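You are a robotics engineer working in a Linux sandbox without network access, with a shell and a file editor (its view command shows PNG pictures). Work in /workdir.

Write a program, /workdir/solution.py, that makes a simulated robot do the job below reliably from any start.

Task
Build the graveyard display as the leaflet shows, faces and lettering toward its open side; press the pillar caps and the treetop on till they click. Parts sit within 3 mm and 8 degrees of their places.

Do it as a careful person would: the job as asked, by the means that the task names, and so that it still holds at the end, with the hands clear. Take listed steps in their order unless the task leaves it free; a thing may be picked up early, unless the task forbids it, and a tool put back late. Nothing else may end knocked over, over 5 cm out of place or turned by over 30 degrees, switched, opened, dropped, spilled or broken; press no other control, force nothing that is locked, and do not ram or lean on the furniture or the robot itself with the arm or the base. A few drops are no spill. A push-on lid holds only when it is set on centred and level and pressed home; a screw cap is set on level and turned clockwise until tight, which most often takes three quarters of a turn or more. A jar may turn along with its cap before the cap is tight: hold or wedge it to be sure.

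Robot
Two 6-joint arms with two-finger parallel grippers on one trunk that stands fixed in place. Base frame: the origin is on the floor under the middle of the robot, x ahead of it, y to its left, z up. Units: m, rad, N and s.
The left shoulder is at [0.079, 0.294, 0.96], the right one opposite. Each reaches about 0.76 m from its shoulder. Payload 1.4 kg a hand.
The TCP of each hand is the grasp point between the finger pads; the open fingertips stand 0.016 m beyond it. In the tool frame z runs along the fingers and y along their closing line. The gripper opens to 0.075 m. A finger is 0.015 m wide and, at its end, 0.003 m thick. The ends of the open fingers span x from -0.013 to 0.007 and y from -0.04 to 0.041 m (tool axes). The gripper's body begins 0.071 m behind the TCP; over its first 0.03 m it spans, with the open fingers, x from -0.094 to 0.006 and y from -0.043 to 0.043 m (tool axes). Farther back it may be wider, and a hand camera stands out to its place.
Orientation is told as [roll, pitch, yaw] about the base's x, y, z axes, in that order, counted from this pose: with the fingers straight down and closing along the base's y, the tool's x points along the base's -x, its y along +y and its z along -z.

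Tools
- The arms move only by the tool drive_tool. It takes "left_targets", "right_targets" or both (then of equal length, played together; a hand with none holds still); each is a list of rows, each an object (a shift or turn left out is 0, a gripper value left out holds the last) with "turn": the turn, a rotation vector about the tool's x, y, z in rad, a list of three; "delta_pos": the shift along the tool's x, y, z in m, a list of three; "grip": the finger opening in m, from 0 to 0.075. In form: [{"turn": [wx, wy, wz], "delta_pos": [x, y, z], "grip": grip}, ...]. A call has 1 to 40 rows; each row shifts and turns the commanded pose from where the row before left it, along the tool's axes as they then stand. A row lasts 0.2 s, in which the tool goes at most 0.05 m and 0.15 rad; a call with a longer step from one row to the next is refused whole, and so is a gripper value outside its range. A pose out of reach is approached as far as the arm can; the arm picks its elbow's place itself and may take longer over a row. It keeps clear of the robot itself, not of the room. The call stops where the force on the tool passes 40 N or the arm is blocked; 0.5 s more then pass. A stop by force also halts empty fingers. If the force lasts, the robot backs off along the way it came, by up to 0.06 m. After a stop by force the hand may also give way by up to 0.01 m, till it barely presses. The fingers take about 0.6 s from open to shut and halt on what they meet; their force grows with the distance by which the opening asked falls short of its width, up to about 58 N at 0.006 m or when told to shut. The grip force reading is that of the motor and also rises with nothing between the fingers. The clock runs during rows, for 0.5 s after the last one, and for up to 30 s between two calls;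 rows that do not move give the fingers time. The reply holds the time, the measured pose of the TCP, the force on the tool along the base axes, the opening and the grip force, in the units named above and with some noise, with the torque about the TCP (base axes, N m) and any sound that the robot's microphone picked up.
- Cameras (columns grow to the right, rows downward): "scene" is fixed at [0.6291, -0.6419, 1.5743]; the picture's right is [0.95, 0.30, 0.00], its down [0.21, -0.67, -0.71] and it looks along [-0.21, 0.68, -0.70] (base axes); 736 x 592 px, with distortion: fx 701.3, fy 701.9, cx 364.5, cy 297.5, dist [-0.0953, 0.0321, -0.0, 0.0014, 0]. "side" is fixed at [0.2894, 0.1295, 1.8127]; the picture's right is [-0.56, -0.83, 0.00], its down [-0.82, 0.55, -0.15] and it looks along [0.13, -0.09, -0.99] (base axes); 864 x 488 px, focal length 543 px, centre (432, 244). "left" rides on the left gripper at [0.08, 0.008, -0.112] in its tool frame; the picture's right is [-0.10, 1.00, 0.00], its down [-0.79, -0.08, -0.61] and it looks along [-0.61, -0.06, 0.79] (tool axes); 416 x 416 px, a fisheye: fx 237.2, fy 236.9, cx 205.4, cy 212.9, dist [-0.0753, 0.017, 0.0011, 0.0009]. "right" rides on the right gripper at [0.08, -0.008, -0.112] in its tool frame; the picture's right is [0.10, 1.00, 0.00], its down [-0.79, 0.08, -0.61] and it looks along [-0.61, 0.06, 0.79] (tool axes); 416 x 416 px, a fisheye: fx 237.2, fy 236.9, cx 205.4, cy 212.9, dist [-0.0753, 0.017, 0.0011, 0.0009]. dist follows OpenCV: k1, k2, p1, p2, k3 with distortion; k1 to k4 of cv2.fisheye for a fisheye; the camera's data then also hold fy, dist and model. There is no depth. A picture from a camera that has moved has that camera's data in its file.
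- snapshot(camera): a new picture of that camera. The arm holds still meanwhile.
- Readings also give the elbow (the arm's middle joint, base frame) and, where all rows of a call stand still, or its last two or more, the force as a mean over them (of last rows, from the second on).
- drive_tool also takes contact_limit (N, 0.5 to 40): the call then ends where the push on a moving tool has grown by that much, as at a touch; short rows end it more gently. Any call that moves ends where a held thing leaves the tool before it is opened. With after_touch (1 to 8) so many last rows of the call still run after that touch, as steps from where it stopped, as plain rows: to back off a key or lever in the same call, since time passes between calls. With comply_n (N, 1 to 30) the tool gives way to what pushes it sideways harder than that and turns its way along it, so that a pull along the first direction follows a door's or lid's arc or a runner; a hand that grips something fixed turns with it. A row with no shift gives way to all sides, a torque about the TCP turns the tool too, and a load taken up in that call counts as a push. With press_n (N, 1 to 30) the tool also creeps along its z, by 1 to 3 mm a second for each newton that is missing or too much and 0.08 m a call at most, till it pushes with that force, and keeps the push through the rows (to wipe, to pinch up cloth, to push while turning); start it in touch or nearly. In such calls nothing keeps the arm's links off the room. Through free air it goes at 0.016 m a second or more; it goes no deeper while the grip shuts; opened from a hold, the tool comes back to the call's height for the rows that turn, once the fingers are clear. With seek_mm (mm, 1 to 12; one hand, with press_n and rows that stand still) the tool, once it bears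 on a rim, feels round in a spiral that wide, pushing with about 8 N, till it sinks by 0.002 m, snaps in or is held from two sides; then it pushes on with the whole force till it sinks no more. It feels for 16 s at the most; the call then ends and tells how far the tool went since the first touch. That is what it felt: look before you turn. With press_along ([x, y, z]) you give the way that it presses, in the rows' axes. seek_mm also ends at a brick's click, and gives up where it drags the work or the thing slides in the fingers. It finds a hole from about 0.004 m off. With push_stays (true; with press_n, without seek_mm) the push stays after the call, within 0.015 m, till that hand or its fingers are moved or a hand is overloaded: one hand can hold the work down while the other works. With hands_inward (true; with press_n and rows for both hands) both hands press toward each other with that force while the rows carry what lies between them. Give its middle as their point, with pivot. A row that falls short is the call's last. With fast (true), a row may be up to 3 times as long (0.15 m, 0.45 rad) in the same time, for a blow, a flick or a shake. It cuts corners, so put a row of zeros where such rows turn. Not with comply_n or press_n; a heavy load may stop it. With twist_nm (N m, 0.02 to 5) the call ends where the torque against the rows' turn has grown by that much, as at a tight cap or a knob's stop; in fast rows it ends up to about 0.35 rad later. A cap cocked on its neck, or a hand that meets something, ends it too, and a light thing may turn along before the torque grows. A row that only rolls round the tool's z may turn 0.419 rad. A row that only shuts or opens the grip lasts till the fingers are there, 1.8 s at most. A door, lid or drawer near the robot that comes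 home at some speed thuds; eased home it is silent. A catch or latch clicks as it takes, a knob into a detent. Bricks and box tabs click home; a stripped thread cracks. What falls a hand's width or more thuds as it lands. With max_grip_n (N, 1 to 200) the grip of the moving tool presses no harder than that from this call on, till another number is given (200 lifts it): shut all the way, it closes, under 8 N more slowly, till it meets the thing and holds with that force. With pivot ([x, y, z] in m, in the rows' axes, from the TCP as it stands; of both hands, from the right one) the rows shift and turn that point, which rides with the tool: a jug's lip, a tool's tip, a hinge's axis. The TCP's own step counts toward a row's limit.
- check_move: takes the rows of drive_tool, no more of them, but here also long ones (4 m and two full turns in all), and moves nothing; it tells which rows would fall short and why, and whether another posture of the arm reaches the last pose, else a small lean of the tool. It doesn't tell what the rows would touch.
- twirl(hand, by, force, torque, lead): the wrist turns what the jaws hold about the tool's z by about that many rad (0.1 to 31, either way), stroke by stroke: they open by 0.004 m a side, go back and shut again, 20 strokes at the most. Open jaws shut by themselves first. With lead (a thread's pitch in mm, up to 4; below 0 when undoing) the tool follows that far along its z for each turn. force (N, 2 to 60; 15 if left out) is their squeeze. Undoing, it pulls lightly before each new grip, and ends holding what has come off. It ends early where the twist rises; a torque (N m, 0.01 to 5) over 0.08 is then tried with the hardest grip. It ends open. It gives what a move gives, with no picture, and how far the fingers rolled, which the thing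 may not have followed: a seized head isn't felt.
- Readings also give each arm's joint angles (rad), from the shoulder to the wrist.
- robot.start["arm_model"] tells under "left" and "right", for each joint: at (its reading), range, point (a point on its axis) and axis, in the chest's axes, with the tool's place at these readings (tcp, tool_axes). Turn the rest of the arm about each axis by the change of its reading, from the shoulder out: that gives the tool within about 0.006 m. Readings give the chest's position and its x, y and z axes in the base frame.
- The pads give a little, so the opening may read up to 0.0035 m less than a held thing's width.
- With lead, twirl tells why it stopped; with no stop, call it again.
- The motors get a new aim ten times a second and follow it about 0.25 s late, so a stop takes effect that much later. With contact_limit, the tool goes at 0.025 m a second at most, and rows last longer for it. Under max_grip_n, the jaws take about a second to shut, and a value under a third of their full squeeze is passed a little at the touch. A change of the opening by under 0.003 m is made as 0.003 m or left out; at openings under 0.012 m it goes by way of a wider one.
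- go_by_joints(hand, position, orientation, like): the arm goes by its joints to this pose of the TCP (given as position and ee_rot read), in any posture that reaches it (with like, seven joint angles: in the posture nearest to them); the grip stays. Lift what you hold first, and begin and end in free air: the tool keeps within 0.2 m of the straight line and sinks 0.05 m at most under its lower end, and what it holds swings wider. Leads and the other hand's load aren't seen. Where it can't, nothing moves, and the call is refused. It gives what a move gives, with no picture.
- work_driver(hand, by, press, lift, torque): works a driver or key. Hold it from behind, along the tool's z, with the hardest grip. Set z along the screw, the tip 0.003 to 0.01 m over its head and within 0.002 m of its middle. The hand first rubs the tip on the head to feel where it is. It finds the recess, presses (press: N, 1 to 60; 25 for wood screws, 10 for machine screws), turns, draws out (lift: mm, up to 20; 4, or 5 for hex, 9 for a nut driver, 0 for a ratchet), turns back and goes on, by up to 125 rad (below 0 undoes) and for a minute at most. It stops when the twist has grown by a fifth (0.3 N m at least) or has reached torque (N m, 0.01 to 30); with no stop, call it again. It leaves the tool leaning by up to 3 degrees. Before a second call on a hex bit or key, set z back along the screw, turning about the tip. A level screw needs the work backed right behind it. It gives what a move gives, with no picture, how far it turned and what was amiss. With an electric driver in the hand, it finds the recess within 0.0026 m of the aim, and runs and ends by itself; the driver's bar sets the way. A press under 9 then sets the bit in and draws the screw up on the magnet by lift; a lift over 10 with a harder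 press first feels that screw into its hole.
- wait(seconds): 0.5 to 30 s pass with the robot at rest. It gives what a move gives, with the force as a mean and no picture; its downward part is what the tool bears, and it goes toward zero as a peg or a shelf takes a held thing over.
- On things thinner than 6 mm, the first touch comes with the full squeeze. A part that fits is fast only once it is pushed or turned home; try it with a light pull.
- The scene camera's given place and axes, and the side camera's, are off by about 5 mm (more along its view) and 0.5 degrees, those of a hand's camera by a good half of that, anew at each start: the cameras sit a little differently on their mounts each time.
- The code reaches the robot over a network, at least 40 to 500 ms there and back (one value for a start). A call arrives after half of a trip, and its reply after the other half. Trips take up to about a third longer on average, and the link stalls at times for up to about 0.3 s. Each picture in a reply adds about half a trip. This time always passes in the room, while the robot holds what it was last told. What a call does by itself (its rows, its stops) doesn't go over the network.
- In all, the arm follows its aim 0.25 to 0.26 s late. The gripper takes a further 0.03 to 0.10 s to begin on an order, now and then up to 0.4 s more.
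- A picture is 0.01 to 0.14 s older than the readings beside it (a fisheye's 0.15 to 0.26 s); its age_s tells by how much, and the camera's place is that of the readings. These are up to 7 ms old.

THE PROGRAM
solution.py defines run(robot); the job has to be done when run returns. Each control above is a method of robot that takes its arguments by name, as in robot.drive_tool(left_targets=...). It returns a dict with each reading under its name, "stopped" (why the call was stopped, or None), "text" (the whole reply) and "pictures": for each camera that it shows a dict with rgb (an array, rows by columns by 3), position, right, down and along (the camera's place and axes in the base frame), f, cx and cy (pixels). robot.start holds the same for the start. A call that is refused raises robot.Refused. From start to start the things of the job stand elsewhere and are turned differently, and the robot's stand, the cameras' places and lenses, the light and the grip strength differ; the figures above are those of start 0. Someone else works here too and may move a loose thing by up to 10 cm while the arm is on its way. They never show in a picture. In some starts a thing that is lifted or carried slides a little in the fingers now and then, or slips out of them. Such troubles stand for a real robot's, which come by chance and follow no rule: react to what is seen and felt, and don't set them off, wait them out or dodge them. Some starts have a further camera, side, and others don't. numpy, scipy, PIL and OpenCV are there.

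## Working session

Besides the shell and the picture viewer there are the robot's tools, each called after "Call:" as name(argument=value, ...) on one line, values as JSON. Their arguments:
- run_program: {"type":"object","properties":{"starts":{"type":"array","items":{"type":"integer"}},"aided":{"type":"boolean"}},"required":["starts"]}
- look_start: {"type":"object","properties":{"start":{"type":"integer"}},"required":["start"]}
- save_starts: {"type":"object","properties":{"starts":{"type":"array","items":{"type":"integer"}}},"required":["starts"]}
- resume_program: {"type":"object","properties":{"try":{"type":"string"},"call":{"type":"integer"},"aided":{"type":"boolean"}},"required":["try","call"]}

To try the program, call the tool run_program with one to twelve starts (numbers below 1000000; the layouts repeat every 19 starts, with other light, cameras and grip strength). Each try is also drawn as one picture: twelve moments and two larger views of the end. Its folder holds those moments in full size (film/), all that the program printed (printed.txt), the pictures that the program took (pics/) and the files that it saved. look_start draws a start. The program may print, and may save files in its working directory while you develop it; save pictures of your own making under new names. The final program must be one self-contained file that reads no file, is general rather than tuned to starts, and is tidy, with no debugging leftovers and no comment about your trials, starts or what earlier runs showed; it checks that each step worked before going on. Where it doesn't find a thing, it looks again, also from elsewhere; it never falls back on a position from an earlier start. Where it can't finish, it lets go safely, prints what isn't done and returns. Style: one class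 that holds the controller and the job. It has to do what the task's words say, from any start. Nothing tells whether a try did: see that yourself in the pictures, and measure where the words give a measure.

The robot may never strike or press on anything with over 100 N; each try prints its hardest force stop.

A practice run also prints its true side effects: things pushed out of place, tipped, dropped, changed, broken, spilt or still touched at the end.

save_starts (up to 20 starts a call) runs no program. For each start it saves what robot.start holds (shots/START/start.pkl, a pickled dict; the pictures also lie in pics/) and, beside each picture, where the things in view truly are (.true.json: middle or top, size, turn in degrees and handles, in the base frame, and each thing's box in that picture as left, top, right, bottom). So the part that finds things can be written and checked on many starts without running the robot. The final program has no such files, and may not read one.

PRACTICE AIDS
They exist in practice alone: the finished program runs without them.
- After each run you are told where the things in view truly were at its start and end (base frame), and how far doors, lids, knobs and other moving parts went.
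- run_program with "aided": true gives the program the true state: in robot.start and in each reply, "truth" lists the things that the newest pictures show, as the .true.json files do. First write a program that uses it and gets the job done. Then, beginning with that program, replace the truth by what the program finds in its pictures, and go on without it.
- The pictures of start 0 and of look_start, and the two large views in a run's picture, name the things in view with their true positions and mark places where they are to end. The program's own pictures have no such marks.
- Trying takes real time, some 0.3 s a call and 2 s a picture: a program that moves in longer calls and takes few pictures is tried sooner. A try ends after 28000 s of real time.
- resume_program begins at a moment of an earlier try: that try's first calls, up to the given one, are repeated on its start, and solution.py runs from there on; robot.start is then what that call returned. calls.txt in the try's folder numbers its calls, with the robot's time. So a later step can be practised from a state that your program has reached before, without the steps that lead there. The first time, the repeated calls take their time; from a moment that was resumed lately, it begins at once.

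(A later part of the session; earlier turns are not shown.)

```bash
cd /workdir && grep -v '^$' runs/032_start0/printed.txt | cut -c1-190 | head -80; cat tmp/e13.py; ls runs/032_start0/pics; wc -l src/*.py tools/*.py
```

```text
3   plinth q0.11 s3.5 b0.88 
5   plinth q0.09 s2.2 b0.89 
7   plinth q0.10 s2.0 b0.92 
9   plinth q0.10 s1.7 b0.92 
11   plinth q0.13 s1.7 b0.85 
13   plinth q0.10 s1.4 b0.88 
13 flaws [ 22.5   -3.82  10.59 -41.03  50.6  -34.71] mount [-4.48 -2.16  3.35  0.28 -0.26  0.47]
15   rack q0.56 s1.7 b0.20 
15   fence q0.30 s2.9 b0.82 err[-1.6 -0.5 0.0]
17   landed [-0.5 -0.4 5.3 0.0 -0.1 0.0] [-3.7 0.1 2.6]
19 gap 0.0 42.2
20 gap 0.0 [-0.69  0.11 -0.96]
21 truth [([0.635, 0.255, 0.766], [0.125, 0.004, 0.044]), ([0.597, 0.255, 0.766], [0.125, 0.004, 0.044]), ([0.562, 0.255, 0.766], [0.125, 0.004, 0.044])]
22 [-0.63  0.63  3.34]
25 truth [([0.635, 0.255, 0.766], [0.125, 0.004, 0.044]), ([0.597, 0.255, 0.766], [0.125, 0.004, 0.044]), ([0.562, 0.255, 0.766], [0.125, 0.004, 0.044])]
27   rack q0.37 s1.8 b0.12 
27   fence q0.37 s1.7 b0.81 err[-1.3 -0.6 -0.0]
29   landed [-0.6 0.9 -0.2 -0.1 0.0 0.3] [-2.0 0.3 0.5]
31 gap 0.0106 4.7
31   landed [1.7 1.3 1.7 -0.0 -0.4 0.4] [-2.3 0.0 1.4]
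32 truth [([0.636, 0.255, 0.766], [0.125, 0.004, 0.044]), ([0.597, 0.255, 0.766], [0.125, 0.004, 0.044]), ([0.562, 0.255, 0.766], [0.125, 0.004, 0.044])]
33 gap 0.007 8.9
33   landed [-4.6 1.3 3.6 0.7 1.3 0.2] [0.6 0.3 -1.4]
34 truth [([0.632, 0.256, 0.766], [0.125, 0.004, 0.044]), ([0.597, 0.255, 0.766], [0.125, 0.004, 0.044]), ([0.562, 0.255, 0.766], [0.125, 0.004, 0.044])]
35 gap 0.007 8.7
35   landed [-4.7 1.1 4.8 0.4 1.4 0.1] [0.6 -0.3 -1.9]
36 truth [([0.632, 0.256, 0.767], [0.125, 0.004, 0.044]), ([0.597, 0.255, 0.766], [0.125, 0.004, 0.044]), ([0.562, 0.255, 0.766], [0.125, 0.004, 0.044])]
37 gap 0.0067 6.8
37   landed [-5.8 0.0 10.1 0.3 1.9 -0.3] [0.9 -0.4 -2.6]
38 truth [([0.631, 0.255, 0.771], [0.125, 0.004, 0.044]), ([0.597, 0.255, 0.766], [0.125, 0.004, 0.044]), ([0.562, 0.255, 0.766], [0.125, 0.004, 0.044])]
39 gap 0.0058 57.8
41 truth [([0.628, 0.253, 0.777], [0.125, 0.004, 0.044]), ([0.597, 0.255, 0.766], [0.125, 0.004, 0.044]), ([0.562, 0.255, 0.766], [0.125, 0.004, 0.044])]
def run(robot):
    s=begin(robot); s.from_truth(); L,R=s.arms
    for t in s.parts:
        if t.lost: s.reset(t,None,pose((2,2,0)),[1]*6)
    s.park0(R); s.calibrate(L); s.keep('cal')
    F=sorted(s.all('fence'),key=lambda t:t.place[0,3])
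    def truth():
        s.snapshot(L); s.say('truth',[(np.round(x['centre'],3).tolist(),np.round(x['size'],3).tolist()) for x in s.robot.truth if 'fence' in x['name']])
    # lengthwise pinch on the near fence
    for t,tilt,n in ((F[0],30,3),):
        def tool(): 
            P=s.where(t); yaw=90*DEG if (P[:3,:3]@Y)[0]>0 else -90*DEG
            return P@pose((0,0,.0405),hand_turn(yaw,tilt*DEG))@pose((.001,0,-.0115))
        gap=(n*9.83-3.3)*MM
        s.travel(L,tool()@pose(-Z*.04),gap,3); v=s.snapshot(L); s.track(v,s.rack,(5,5,0,0,0,3)); s.track(v,t,(3,2,1,3,1,2))
        T=tool(); s.glide(L,T@pose(-Z*.02),2); s.glide(L,T,6,3,free=False); s.note('landed',difference(s.where(L),T),L); s.snapshot(L)
        s.set_grip(L,0); s.say('gap',L.gap,L.squeeze); s.glide(L,shifted(s.where(L),Z*.03),5,3); s.say('gap',L.gap,L.force); truth()
        s.glide(L,shifted(T,Z*.002),6,3); s.say(L.force); s.set_grip(L,gap); s.glide(L,s.where(L)@pose(-Z*.045),4,3); truth()
    s.keep('a')
    # leaned pinch on the far fence
    for t,lean in ((F[2],32),):
        def tool():
            P=s.where(t); sg=1 if (P[:3,:3]@Y)[0]>0 else -1
            C=[P@pose((0,0,.036),rot_x(sg*lean*DEG)@hand_turn(b,tl*DEG))@pose(-PAD_SPOTS[0]) for b in (0,np.pi) for tl in (0,)]
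            return C[s.strain(L,np.array(C))[1].argmin()]
        s.travel(L,tool()@pose(-Z*.04),.024,3); v=s.snapshot(L); s.track(v,s.rack,(5,5,0,0,0,3)); s.track(v,t,(3,2,1,3,1,2))
        T=tool(); s.glide(L,T@pose(-Z*.02),2); s.glide(L,T,6,3,free=False); s.note('landed',difference(s.where(L),T),L); s.snapshot(L)
        s.set_grip(L,0,max_grip_n=6); s.say('gap',L.gap,L.squeeze); s.note('landed',difference(s.where(L),T),L); truth()
        for k in range(3):
            s.glide(L,shifted(T,Z*.008*(k+1)),3,2,free=False); s.say('gap',L.gap,L.squeeze); s.note('landed',difference(s.where(L),T),L); truth()
        s.set_grip(L,0,max_grip_n=200); s.say('gap',L.gap,L.squeeze); s.glide(L,shifted(T,Z*.06),3,3,free=False); truth()
    print('\n'*3000)
000_left.json
000_left.png
000_right.json
000_right.png
000_scene.json
000_scene.png
000_side.json
000_side.png
003_left.json
003_left.png
006_left.json
006_left.png
008_left.json
008_left.png
011_left.json
011_left.png
013_left.json
013_left.png
016_left.json
016_left.png
018_left.json
018_left.png
022_left.json
022_left.png
026_left.json
026_left.png
031_left.json
031_left.png
034_left.json
034_left.png
037_left.json
037_left.png
040_left.json
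040_left.png
042_left.json
042_left.png
044_left.json
044_left.png
047_left.json
047_left.png
050_left.json
050_left.png
   105 src/a_geometry.py
   121 src/b_shapes.py
   214 src/b_things.py
   275 src/c_vision.py
   132 src/c_vision2.py
    98 src/d_arms.py
   115 src/d_grasps.py
   353 src/e_core.py
   192 src/f_plan.py
   214 src/g_handle.py
   162 tools/base.py
    10 tools/brief.py
    97 tools/dev.py
    34 tools/lab.py
    23 tools/lab2.py
     6 tools/last.py
     6 tools/mont.py
    74 tools/refine.py
    17 tools/tile.py
  2248 total
```

```bash
cd /workdir && cat src/a_geometry.py src/b_shapes.py src/b_things.py
```

```text
from collections import Counter
from itertools import product
from types import SimpleNamespace as Record

import cv2
import numpy as np
from scipy.linalg import block_diag
from scipy.ndimage import maximum_filter
from scipy.sparse.csgraph import shortest_path
from scipy.spatial import ConvexHull
from scipy.spatial.transform import Rotation

cv2.setNumThreads(1)
MM = 0.001
DEG = np.pi / 180
UNITS = np.array([MM, MM, MM, DEG, DEG, DEG])
UP = np.array([0.0, 0.0, 1.0])


# ---------------------------------------------------------------- rigid motions

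def turn(vector):
    return cv2.Rodrigues(np.asarray(vector, float))[0]


def turn_vector(matrix):
    return Rotation.from_matrix(matrix).as_rotvec()


def rot_x(a):
    c, s = np.cos(a), np.sin(a)
    return np.array([[1, 0, 0], [0, c, -s], [0, s, c]])


def rot_y(a):
    c, s = np.cos(a), np.sin(a)
    return np.array([[c, 0, s], [0, 1, 0], [-s, 0, c]])


def rot_z(a):
    c, s = np.cos(a), np.sin(a)
    return np.array([[c, -s, 0], [s, c, 0], [0, 0, 1]])


def pose(position=(0, 0, 0), rotation=None):
    out = np.eye(4)
    out[:3, 3] = position
    if rotation is not None:
        out[:3, :3] = rotation
    return out


def inverse(a):
    return pose(-a[:3, :3].T @ a[:3, 3], a[:3, :3].T)


def apply(a, points):
    return np.asarray(points) @ a[:3, :3].T + a[:3, 3]


def nudged(a, step):
    """The pose shifted by step[:3] and turned about its own origin by step[3:], in outer axes."""
    return pose(a[:3, 3] + step[:3], turn(step[3:]) @ a[:3, :3])


def difference(a, b):
    """The step that nudges b into a."""
    return np.r_[a[:3, 3] - b[:3, 3], turn_vector(a[:3, :3] @ b[:3, :3].T)]


def shifted(a, shift):
    return pose(a[:3, 3] + shift, a[:3, :3])


def turned_about(a, point, vector):
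    rotation = turn(vector)
    return pose(point + rotation @ (a[:3, 3] - point), rotation @ a[:3, :3])


def least_turn(start, end):
    """The rotation vector that takes one direction to another."""
    axis = np.cross(start, end)
    return np.arctan2(norm(axis), np.dot(start, end)) * (axis / norm(axis) if norm(axis) > 1e-9 else np.array([1.0, 0, 0]))


def skew(v):
    return np.array([[0, -v[2], v[1]], [v[2], 0, -v[0]], [-v[1], v[0], 0]])


def norm(v):
    return float(np.linalg.norm(v))


def wrap(angle, period=2 * np.pi):
    return (angle + period / 2) % period - period / 2


def yaw_of(a):
    return np.arctan2(a[1, 0] - a[0, 1], a[0, 0] + a[1, 1])


def lean_of(a):
    return np.arccos(np.clip(a[2, 2], -1, 1))


# ---------------------------------------------------------------- models (sizes in mm)

# Tones of the paints, less the table's: logarithms of brightness, of red over green and of blue over green.
PAINTS = {
    "table": (0, 0, 0), "grass": (-0.56, -0.025, -0.435), "bare": (-0.6, 0.28, -0.35), "peg": (-0.1, 0.26, -0.36),
    "label": (0.32, 0.16, -0.21), "text": (-0.1, 0.17, -0.21), "stone": (-0.3, 0.105, -0.045),
    "groove": (-0.9, 0.1, -0.045), "ink": (-1.1, 0.12, -0.06), "writing": (-0.6, 0.1, -0.045),
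    "iron": (-1.25, 0.13, -0.09), "bark": (-1.15, 0.27, -0.19), "soil": (-1.25, 0.18, -0.2),
    "moss": (-1.15, -0.085, -0.66), "orange": (-0.2, 0.78, -0.87), "yellow": (0.05, 0.24, -1.08),
    "stalk": (-0.9, 0.15, -0.62), "white": (0.25, 0.115, -0.06), "hair": (-0.8, 1.12, -0.14),
    "dress": (-0.95, 0.52, 0.67), "wood": (-0.05, 0.31, -0.38), "hand": (-1.15, 0.13, -0.08),
    "paper": (0.35, 0.13, -0.09), "other": (0, 0.13, -0.09),
}
PAINT_TONES = np.array(list(PAINTS.values()), np.float32)
CLUTTER = list(PAINTS).index("paper")


def solid(points, paint, holes=()):
    """The convex hull of points, less the solids in holes."""
    points = np.asarray(points, float) * MM
    hull = ConvexHull(points)
    planes = hull.equations[np.sort(np.unique(np.round(hull.equations, 5), axis=0, return_index=True)[1])]
    corners = points[hull.vertices]
    outline = corners
    if np.ptp(points, axis=0).max() > 40 * MM and len(corners) <= 16:
        outline = np.concatenate([(corners[:, None] * k + corners * (1 - k)).reshape(-1, 3) for k in (0.25, 0.5)])
    return Record(normals=planes[:, :3], offsets=-planes[:, 3], corners=corners, outline=outline,
                  triangles=points[hull.simplices], paint=list(PAINTS).index(paint), holes=holes)


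def moved(solids, place):
    out = []
    for part in solids:
        normals = part.normals @ place[:3, :3].T
        out.append(Record(normals=normals, offsets=part.offsets + normals @ place[:3, 3],
                          corners=apply(place, part.corners), outline=apply(place, part.outline),
                          triangles=apply(place, part.triangles), paint=part.paint,
                          holes=moved(part.holes, place)))
    return out


def block(x, y, width, depth, low, high):
    return [(x + i * width / 2, y + j * depth / 2, z) for i in (-1, 1) for j in (-1, 1) for z in (low, high)]


def lathe(profile, x=0.0, y=0.0, sides=20):
    """Points of a body of revolution about z, from (radius, height) pairs."""
    angles = (np.arange(sides) + 0.5) * 2 * np.pi / sides
    grow = 2 / (1 + np.cos(np.pi / sides))
    return [(x + grow * r * np.cos(a), y + grow * r * np.sin(a), z) for r, z in profile for a in angles]


def egg(centre, radii, sides=12):
    rings = (np.arange(sides // 2) + 0.5) * 2 * np.pi / sides
    return np.array(lathe(zip(np.sin(rings), np.cos(rings)), sides=sides)) * np.multiply(radii, 1.02) + centre


def limb(start, end, start_radius, end_radius, sides=8):
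    axis = np.subtract(end, start)
    onto = Rotation.align_vectors([axis], [UP])[0].as_matrix()
    profile = [(0.6 * start_radius, -0.6 * start_radius), (start_radius, 0), (end_radius, norm(axis)),
               (0.6 * end_radius, norm(axis) + 0.6 * end_radius)]
    return np.array(lathe(profile, sides=sides)) @ onto.T + start


def model(solids):
    """Solids gathered into one shape, with tables over all their faces."""
    normals, paints = [], []
    for part in solids:
        for piece, sign in [(part, 1)] + [(hole, -1) for hole in part.holes]:
            piece.first = len(paints)
            normals.append(sign * piece.normals)
            paints += [piece.paint] * len(piece.normals)
    corners = np.concatenate([part.corners for part in solids])
    low, high = corners.min(0), corners.max(0)
    steps = np.linspace(0, 1, 5 if norm(high - low) > 0.1 else 2)
    frame = low + (high - low) * np.stack(np.meshgrid(steps, steps, steps), -1).reshape(-1, 3)
    return Record(solids=solids, normals=np.concatenate(normals), paints=np.array(paints), low=low, high=high,
                  frame=frame, corners=corners, radius=norm(high - low) / 2, middle=(low + high) / 2)


def thinned(points, spacing):
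    return points[np.unique(np.round(points / spacing), axis=0, return_index=True)[1]]


def skin(shape, spacing):
    """Points all over the outside of a shape."""
    points = [shape.corners]
    for triangle in np.concatenate([part.triangles for part in shape.solids]):
        count = int(np.ptp(triangle, axis=0).max() / (0.7 * spacing)) + 1
        if count > 1:
            i, j = np.triu_indices(count + 1)
            points.append(np.stack([i, j - i, count - j], 1) @ triangle / count)
    return thinned(np.concatenate(points), spacing)


def dotted(shape, count):
    """Dots spread evenly over the outside of a shape, each with its paint and its patch's area as a normal."""
    triangles = np.concatenate([part.triangles for part in shape.solids])
    owners = np.repeat(np.arange(len(shape.solids)), [len(part.triangles) for part in shape.solids])
    normals = np.cross(triangles[:, 1] - triangles[:, 0], triangles[:, 2] - triangles[:, 0]) / 2
    areas = np.linalg.norm(normals, axis=1)
    chosen = np.searchsorted(np.cumsum(areas), (np.arange(count) + 0.5) / count * areas.sum())
    a, b = np.outer([0.7549, 0.5698], np.arange(count) + 0.5) % 1
    points = np.einsum("kn,nkj->nj", [1 - np.sqrt(a), np.sqrt(a) * b, np.sqrt(a) * (1 - b)], triangles[chosen])
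    normals, owners = normals[chosen] / areas[chosen, None], owners[chosen]
    middles = np.array([part.corners.mean(0) for part in shape.solids])
    normals *= np.sign(np.sum(normals * (points - middles[owners]), 1))[:, None]
    paints = np.array([part.paint for part in shape.solids])[owners]
    for hole in [hole for part in shape.solids for hole in part.holes]:
        paints[depth_outside([hole], points) < 0] = hole.paint
    kept = depth_outside(shape.solids, points + 1e-5 * normals) > 0
    return Record(points=points[kept].T.astype(np.float32), paints=paints[kept], middle=shape.middle,
                  normals=(normals[kept].T * areas.sum() / count).astype(np.float32))


def depth_outside(solids, points):
    """How far each point lies outside the nearest of the solids (a little less near their edges)."""
    return np.min([(part.normals @ points.T - part.offsets[:, None]).max(0) for part in solids], 0)


def plinth_shape():
    pockets = [block(i * 68, j * 68, 18.8, 18.8, 4, 18) for i in (-1, 1) for j in (-1, 1)]
    pockets += [block(4, 38, 31, 10.8, 4, 18), block(42, 38, 13, 8.8, 4, 18), block(4, 4, 25.2, 33.2, 4, 18),
                lathe([(8.5, 4), (8.5, 18)], -36, 36)]
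    return model([solid(block(0, 0, 168, 168, 0, 16), "grass", [solid(pocket, "bare") for pocket in pockets]),
                  solid(block(0, -74, 84.3, 13.3, 15, 16.3), "label"), solid(block(0, -74, 77, 5.5, 15, 16.35), "text")]
                 + [solid(lathe([(2.7, 15), (2.7, 25.2), (2, 27)], x, y, 12), "peg")
                    for x, y in ((-38, -2), (42, -6), (-36, -42), (6, -46))])


def pillar_shape():
    grooves = [solid(block(s * 10.1, 0, 10, 5.2, 11.8, 70), "groove") for s in (-1, 1)]
    grooves += [solid(block(0, s * 10.1, 5.2, 10, 11.8, 70), "groove") for s in (-1, 1)]
    return model([solid(block(0, 0, 18, 18, 0, 10.6), "stone"),
                  solid(block(0, 0, 17.7, 17.7, 9.6, 57.2), "stone", grooves),
                  solid(lathe([(4.3, 56), (4.3, 61.3), (1.9, 64.3)], sides=10), "stone")])


def cap_shape():
    return model([solid(lathe([(11.5, 0), (11.7, 5), (11.3, 7.4), (3, 8.8)], sides=16), "stone",
                        [solid(lathe([(4.2, -3), (4.2, 7)], sides=10), "groove")]),
                  solid(egg((0, 0, 16), (6.65, 6.65, 6.5)), "stone")])


def headstone_shape():
    outline = [(15 * np.cos(a), 39.7 + 14.9 * np.sin(a)) for a in np.linspace(0, np.pi, 9)] + [(15, 0), (-15, 0)]
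    return model([solid([(x, y, z) for x, z in outline for y in (-5, 5)], "stone"),
                  solid(block(0, -5, 21, 0.2, 37.3, 44.4), "writing")])


def cross_shape():
    return model([solid(block(0, 0, 12, 8, 0, 57.5), "stone"), solid(block(0, 0, 28, 8, 37, 46), "stone")])


def trunk_shape():
    return model([solid(lathe([(7.6, 0), (7.6, 13.6), (6, 61.4)], sides=14), "bark"),
                  solid(lathe([(2.8, 60), (2.8, 68.3), (0.8, 71)], sides=10), "bark")])


def treetop_shape():
    boughs = [[(-3.7, 1.2, 13.5), (-9.6, 7.8, 28.4), (-9.8, 10.3, 33.9), (-16.3, 12, 47.2)],
              [(5.9, 4.1, 16.9), (11.4, 6.1, 26.4), (15.5, 6.4, 35.1), (20.3, 10.3, 42.7)],
              [(0.6, -3.9, 15.7), (1.4, -9.7, 23.1), (-1.4, -12.9, 33.5), (0.5, -19.4, 41.5)]]
    twigs = [[(-10.5, 5.4, 25.8), (-17.3, 2.4, 28.9), (-21.9, 1, 35.7)], [(-10, 9, 32.6), (-4.8, 10.2, 38.4), (0.7, 12, 47.8)],
             [(14.8, 5, 31.9), (11.5, 0, 39.9), (11.4, -3.3, 47.8)], [(-1.5, -11.9, 35), (-3.7, -8.6, 39), (-7.1, -5, 48.4)],
             [(0.1, -9.5, 24.7), (8.7, -15.7, 28.7), (12.5, -19, 35.3)]]
    solids = [solid(lathe([(8.2, 0), (8.5, 3.5), (8.4, 12.3), (3.6, 20.6)], sides=14), "bark",
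                    [solid(lathe([(3.8, -3), (3.8, 10)], sides=10), "soil")])]
    for lines, radii in ((boughs, (3.2, 2.7, 1.95, 0.95)), (twigs, (1.6, 1.2, 0.55))):
        solids += [solid(limb(line[i], line[i + 1], radii[i], radii[i + 1], 6), "bark")
                   for line in lines for i in range(len(line) - 1)]
    return model(solids)


def mound_shape():
    moss = np.array(lathe([(1, 20.5), (1, 24), (0.71, 26.5)], sides=12)) * (12, 16.1, 1)
    return model([solid(block(0, 0, 23.8, 32, 0, 21.5), "soil"), solid(moss, "moss")])


def pumpkin_shape(paint, radii, height, top):
    profile = zip(radii, np.array([0, 0.13, 0.36, 0.6, 0.85, 1]) * height)
    return model([solid(lathe(profile, sides=14), paint),
                  solid(lathe([(2.6, height - 2), (1.6, top)], sides=6), "stalk")])


def ghost_shape():
    sheet = solid(lathe([(11.8, 0), (9.7, 27), (8.8, 33), (6.5, 37), (3.5, 39)], sides=16), "white")
    eyes = [solid(egg((s * 3.85, -8.3, 28.9), (1.7, 1.2, 2.2), 6), "ink") for s in (-1, 1)]
    return model([sheet, solid(egg((0, -9.5, 21.9), (1.8, 1.2, 2.5), 6), "ink")] + eyes)


def doll_shape():
    solids = [solid(lathe([(11, 0), (11.5, 3), (10.4, 11), (7.3, 20.5)], sides=14), "dress"),
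              solid(egg((0, -0.2, 32.1), (10.5, 10.5, 10.5)), "white"),
              solid(egg((0, 0, 0), (13.3, 12.8, 9.1)) @ rot_x(-0.75).T + (0, 4.5, 35.9), "hair"),
              solid(lathe([(10.5, 21), (9.5, 24)], sides=10), "white"),
              solid(egg((0, -10.6, 32.9), (1.5, 1, 1.3), 6), "hair")]
    for s in (-1, 1):
        solids += [solid(limb((s * 9.6, -1.4, 17.7), (s * 10.5, -7.4, 9.4), 2.3, 2.3, 6), "white"),
                   solid(limb((s * 5.8, -6, 4.2), (s * 7.9, -16, 3.9), 3.1, 3.1, 6), "white"),
                   solid(egg((s * 8, -17, 4.6), (3.1, 2.6, 4.6), 6), "ink"),
                   solid(egg((s * 3.9, -9, 35.3), (1.3, 1, 1.3), 6), "ink")]
    return model(solids)


def fence_shape():
    solids = [solid(block(s * 59.7, 0, 5.6, 3.6, 0, 44), "iron") for s in (-1, 1)]
    solids += [solid(block(0, 0, 123, 4, low, high), "iron") for low, high in ((4, 8), (30, 33.3))]
    for x in np.arange(-5, 6) * 9.83:
        solids += [solid(block(x, 0, 1.9, 1.9, 4, 39.2), "iron"),
                   solid(block(x, 0, 3.9, 1.9, 39, 39.2) + [(x, 0, 44)], "iron")]
    return model(solids)


def rack_shape():
    slots = [solid(block(0, k * 38.2, 128, 5.6, 4, 30), "bare") for k in (-1, 0, 1)]
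    return model([solid(block(0, 0, 142.6, 107.4, 0, 14.6), "wood", slots)])


def stand_shape():
    slots = [block(-51.9, 0, 31.4, 11, 4, 30), block(7.5, 0, 14, 9, 4, 30), lathe([(8.7, 4), (8.7, 30)], 61.8, 0, 14)]
    return model([solid(block(0, 0, 156, 40, 0, 13), "wood", [solid(slot, "bare") for slot in slots])])


def leaflet_shape(x=0.0, y=0.0):
    """A leaning card on its easel, from the middle of its foot."""
    card = [(x + i * 210, y + j + 99 * k, 280 * k) for i in (-1, 1) for j in (0, 3) for k in (0, 1)]
    return model([solid(card, "paper"), solid(block(x, y + 68, 420, 130, 0, 3) + card[1::2], "other")])


def bench_shape():
    """The table, the wall and the other kit, from the middle of the fence rack."""
    return model([solid(block(500, -2, 1250, 500, -30, 0), "table"), solid(block(500, 455, 2400, 400, -100, 900), "other"),
                  solid(block(533.5, -102.5, 47, 195, 0, 14), "wood"), solid(block(533, -125, 22, 130, 14, 32), "other"),
                  solid(lathe([(4, 14), (4, 95)], 533, -18, 6), "wood"), solid(egg((533, -18, 106), (19, 19, 23), 8), "other"),
                  solid(block(840, -95, 520, 270, 0, 35), "other"), solid(block(840, -40, 400, 110, 0, 90), "other")]
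                 + leaflet_shape(740, 110).solids)


def hand_shape(side, gap):
    """The two fingers and their slides, in the tool's frame."""
    def section(z, outer, far, inner):
        return [(x, y, z) for x in (6.3, far) for y in (inner, outer)]

    def slab(x0, x1, y0, y1, z0, z1):
        return [(x, y, z) for x in (x0, x1) for y in (y0, y1) for z in (z0, z1)]

    def finger(points, s):
        return solid([(x, side * s * (gap / MM / 2 + y), z) for x, y, z in points], "hand")

    solids = []
    knuckle = section(-4.3, 5.3, -20.9, 0.6)
    for s, upper in ((1, section(-51.3, 24, -59.5, 3.2) + section(-70.7, 24.5, -75.5, 4.2)),
                     (-1, section(-55.1, 25.8, -62.6, 3.4) + section(-62.7, 25.3, -68.9, 3.8))):
        solids += [finger(section(15.5, 2.75, -4.8, 0.4) + section(9.3, 4.5, -10.9, 0.5) + knuckle, s),
                   finger(knuckle + upper, s)]
    return model(solids + [finger(slab(7, -12, -34.6, 5, -64.5, -70.7), 1), finger(slab(7, -12, -34.6, -6, -70.7, -78), 1),
                           finger(slab(-80, 0, 4, 24.5, -70.7, -66.7), 1)])


PALM = model([solid(block(-40, 0, 96, 92, -99, -73), "hand"), solid(lathe([(33, -95), (33, -170)], -44, 0, 12), "hand")])


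BEAM = model([solid(block(60, 0, 270, 900, 815, 900), "hand"), solid(lathe([(45, 900), (45, 1900)], 10, 0, 8), "hand")])
BENCH = bench_shape()
FURNITURE = model(bench_shape().solids[1:])
OPEN_TABLE = model([solid(block(700, 0, 1000, 2000, 710, 740), "table")])
TABLE = 0.74
ROUND = 24
X, Y, Z = np.eye(3)


def make_kind(name, shape, turns, pinches=(), rests=(), rights=0, bulk=None, rough=0.2, face=()):
    """turns: in how many yaws it looks the same. pinches: middle, yaw of the closing line (None for any) and width.

    rests: what points up when it lies on the table. rights: from what lean, in degrees, it falls upright.
    face: marks that tell its front, as dark spots, plain spots beside them, their normal and their contrast."""
    return Record(name=name, shape=shape, turns=turns, pinches=pinches, rights=rights, bulk=bulk or shape, grasps=None,
                  rough=rough * MM, face=face,
                  rests=[np.array(up) / norm(up) for up in (Z, *rests)], points=skin(bulk or shape, 0.006),
                  dots=dotted(shape, 240 if shape.radius < 0.06 else 900))


def upright_pinches(heights, yaw, width):
    return [((0, 0, z), yaw, width) for z in heights]


KINDS = {kind.name: kind for kind in [
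    make_kind("plinth", plinth_shape(), 1, rough=0.08), make_kind("rack", rack_shape(), 2), make_kind("stand", stand_shape(), 1),
    make_kind("leaflet", leaflet_shape(), 1),
    make_kind("yellow pumpkin", pumpkin_shape("yellow", (7.5, 9.8, 11.3, 11.2, 9.2, 5), 18.3, 23.6), ROUND,
              upright_pinches([8], None, 23), [X, (1, 0, -1)], 20, rough=0.4),
    make_kind("orange pumpkin", pumpkin_shape("orange", (8, 12.3, 14.7, 14.6, 12, 5), 23.5, 28.8), ROUND,
              upright_pinches([11], None, 30), [X, (1, 0, -1)], 20, rough=0.4),
    make_kind("mound", mound_shape(), 2, upright_pinches([10, 18.5], 0, 24) + upright_pinches([10, 18.5], 90, 32),
              [X, Y, -Z], 20, rough=0.3),
    make_kind("cross", cross_shape(), 2, upright_pinches([26, 41, 51], 90, 8) + upright_pinches([26, 53], 0, 12)
              + upright_pinches([41.5], 0, 28), [Y]),
    make_kind("headstone", headstone_shape(), 1, upright_pinches([28, 42], 90, 10) + upright_pinches([22, 34], 0, 30),
              [X, -X, Y, -Y], face=[([(x, -5, z) for x in np.arange(-9, 10, 1.5) for z in (38.5, 41, 43.5)],
                                     [(x, -5, z) for x in np.arange(-8, 9, 2) for z in (21, 24, 47.5)], -Y, 0.16)]),
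    make_kind("doll", doll_shape(), 1, upright_pinches([15.5], None, 22), [X, -X, -Y, (0, 1, 0.2)],
              bulk=model([solid(lathe([(11.5, 0), (11.5, 20), (10, 38), (5, 45)], sides=16), "dress"),
                          solid(block(0, -10, 21, 16, 0, 7), "white")]), rough=0.5),
    make_kind("ghost", ghost_shape(), 1, upright_pinches([12, 20], None, 22), [X, -X, Y, -Y], rough=0.4,
              face=[([(x, y, z)], [(0.9 * x, 0.9 * y, z + 4.5), (x, y, z - 4.5), (x - 3.8, y + 1, z), (x + 3.8, y + 1, z)],
                     np.array([x, y, 2]) / norm([x, y, 2]), 0.6)
                    for x, y, z in ((-3.85, -8.9, 28.9), (3.85, -8.9, 28.9), (0, -10.3, 21.9))]),
    make_kind("trunk", trunk_shape(), ROUND, upright_pinches([26, 40, 54], None, 14), [X]),
    make_kind("pillar", pillar_shape(), 4, upright_pinches([24, 37, 49], 0, 18), [X]),
    make_kind("fence", fence_shape(), 2, [((x, 0, z), 90, 4) for x in (0, -30, 30) for z in (32, 38)], [Y],
              bulk=model([solid(block(0, 0, 125, 4, 0, 44), "iron")]), rough=0.12),
    make_kind("cap", cap_shape(), ROUND, upright_pinches([7], None, 23.4), [X, (0.9, 0, -0.42)], 30),
    make_kind("treetop", treetop_shape(), 1, upright_pinches([6], None, 17),
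              [(-0.06, -0.99, 0.1), (0.89, 0.44, 0.1), (-0.8, 0.6, 0.1)], rough=0.4)]}


def make_seat(name, kind, x, y, z, depth, yaw=0, on=()):
    """A place on the plinth: how deep the part goes in, and the seats whose parts carry it."""
    return Record(name=name, kind=KINDS[kind], place=pose(np.array([x, y, z]) * MM, rot_z(yaw * DEG)),
                  depth=depth * MM, on=on, clicks=kind in ("cap", "treetop"))


CORNERS = {"back left": (-68, 68), "back right": (68, 68), "front left": (-68, -68), "front right": (68, -68)}
SEATS = [make_seat(kind, kind, x, y, z, 12 if z == 4 else 11) for kind, x, y, z in (
    ("yellow pumpkin", -36, -42, 16), ("orange pumpkin", 42, -6, 16), ("mound", 4, 4, 4), ("cross", 42, 38, 4),
    ("headstone", 4, 38, 4), ("doll", 6, -46, 16), ("ghost", -38, -2, 16), ("trunk", -36, 36, 4))]
SEATS += [make_seat(corner + " pillar", "pillar", x, y, 4, 12) for corner, (x, y) in CORNERS.items()]
SEATS += [make_seat("back fence", "fence", 0, 68, 16, 45.5, 0, ("back left pillar", "back right pillar")),
          make_seat("left fence", "fence", -68, 0, 16, 45.5, 90, ("front left pillar", "back left pillar")),
          make_seat("right fence", "fence", 68, 0, 16, 45.5, 90, ("front right pillar", "back right pillar"))]
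SEATS += [make_seat(corner + " cap", "cap", x, y, 61.5, 7.2, 0, (corner + " pillar",)) for corner, (x, y) in CORNERS.items()]
SEATS += [make_seat("treetop", "treetop", -36, 36, 65.4, 9.6, 0, ("trunk",))]
```

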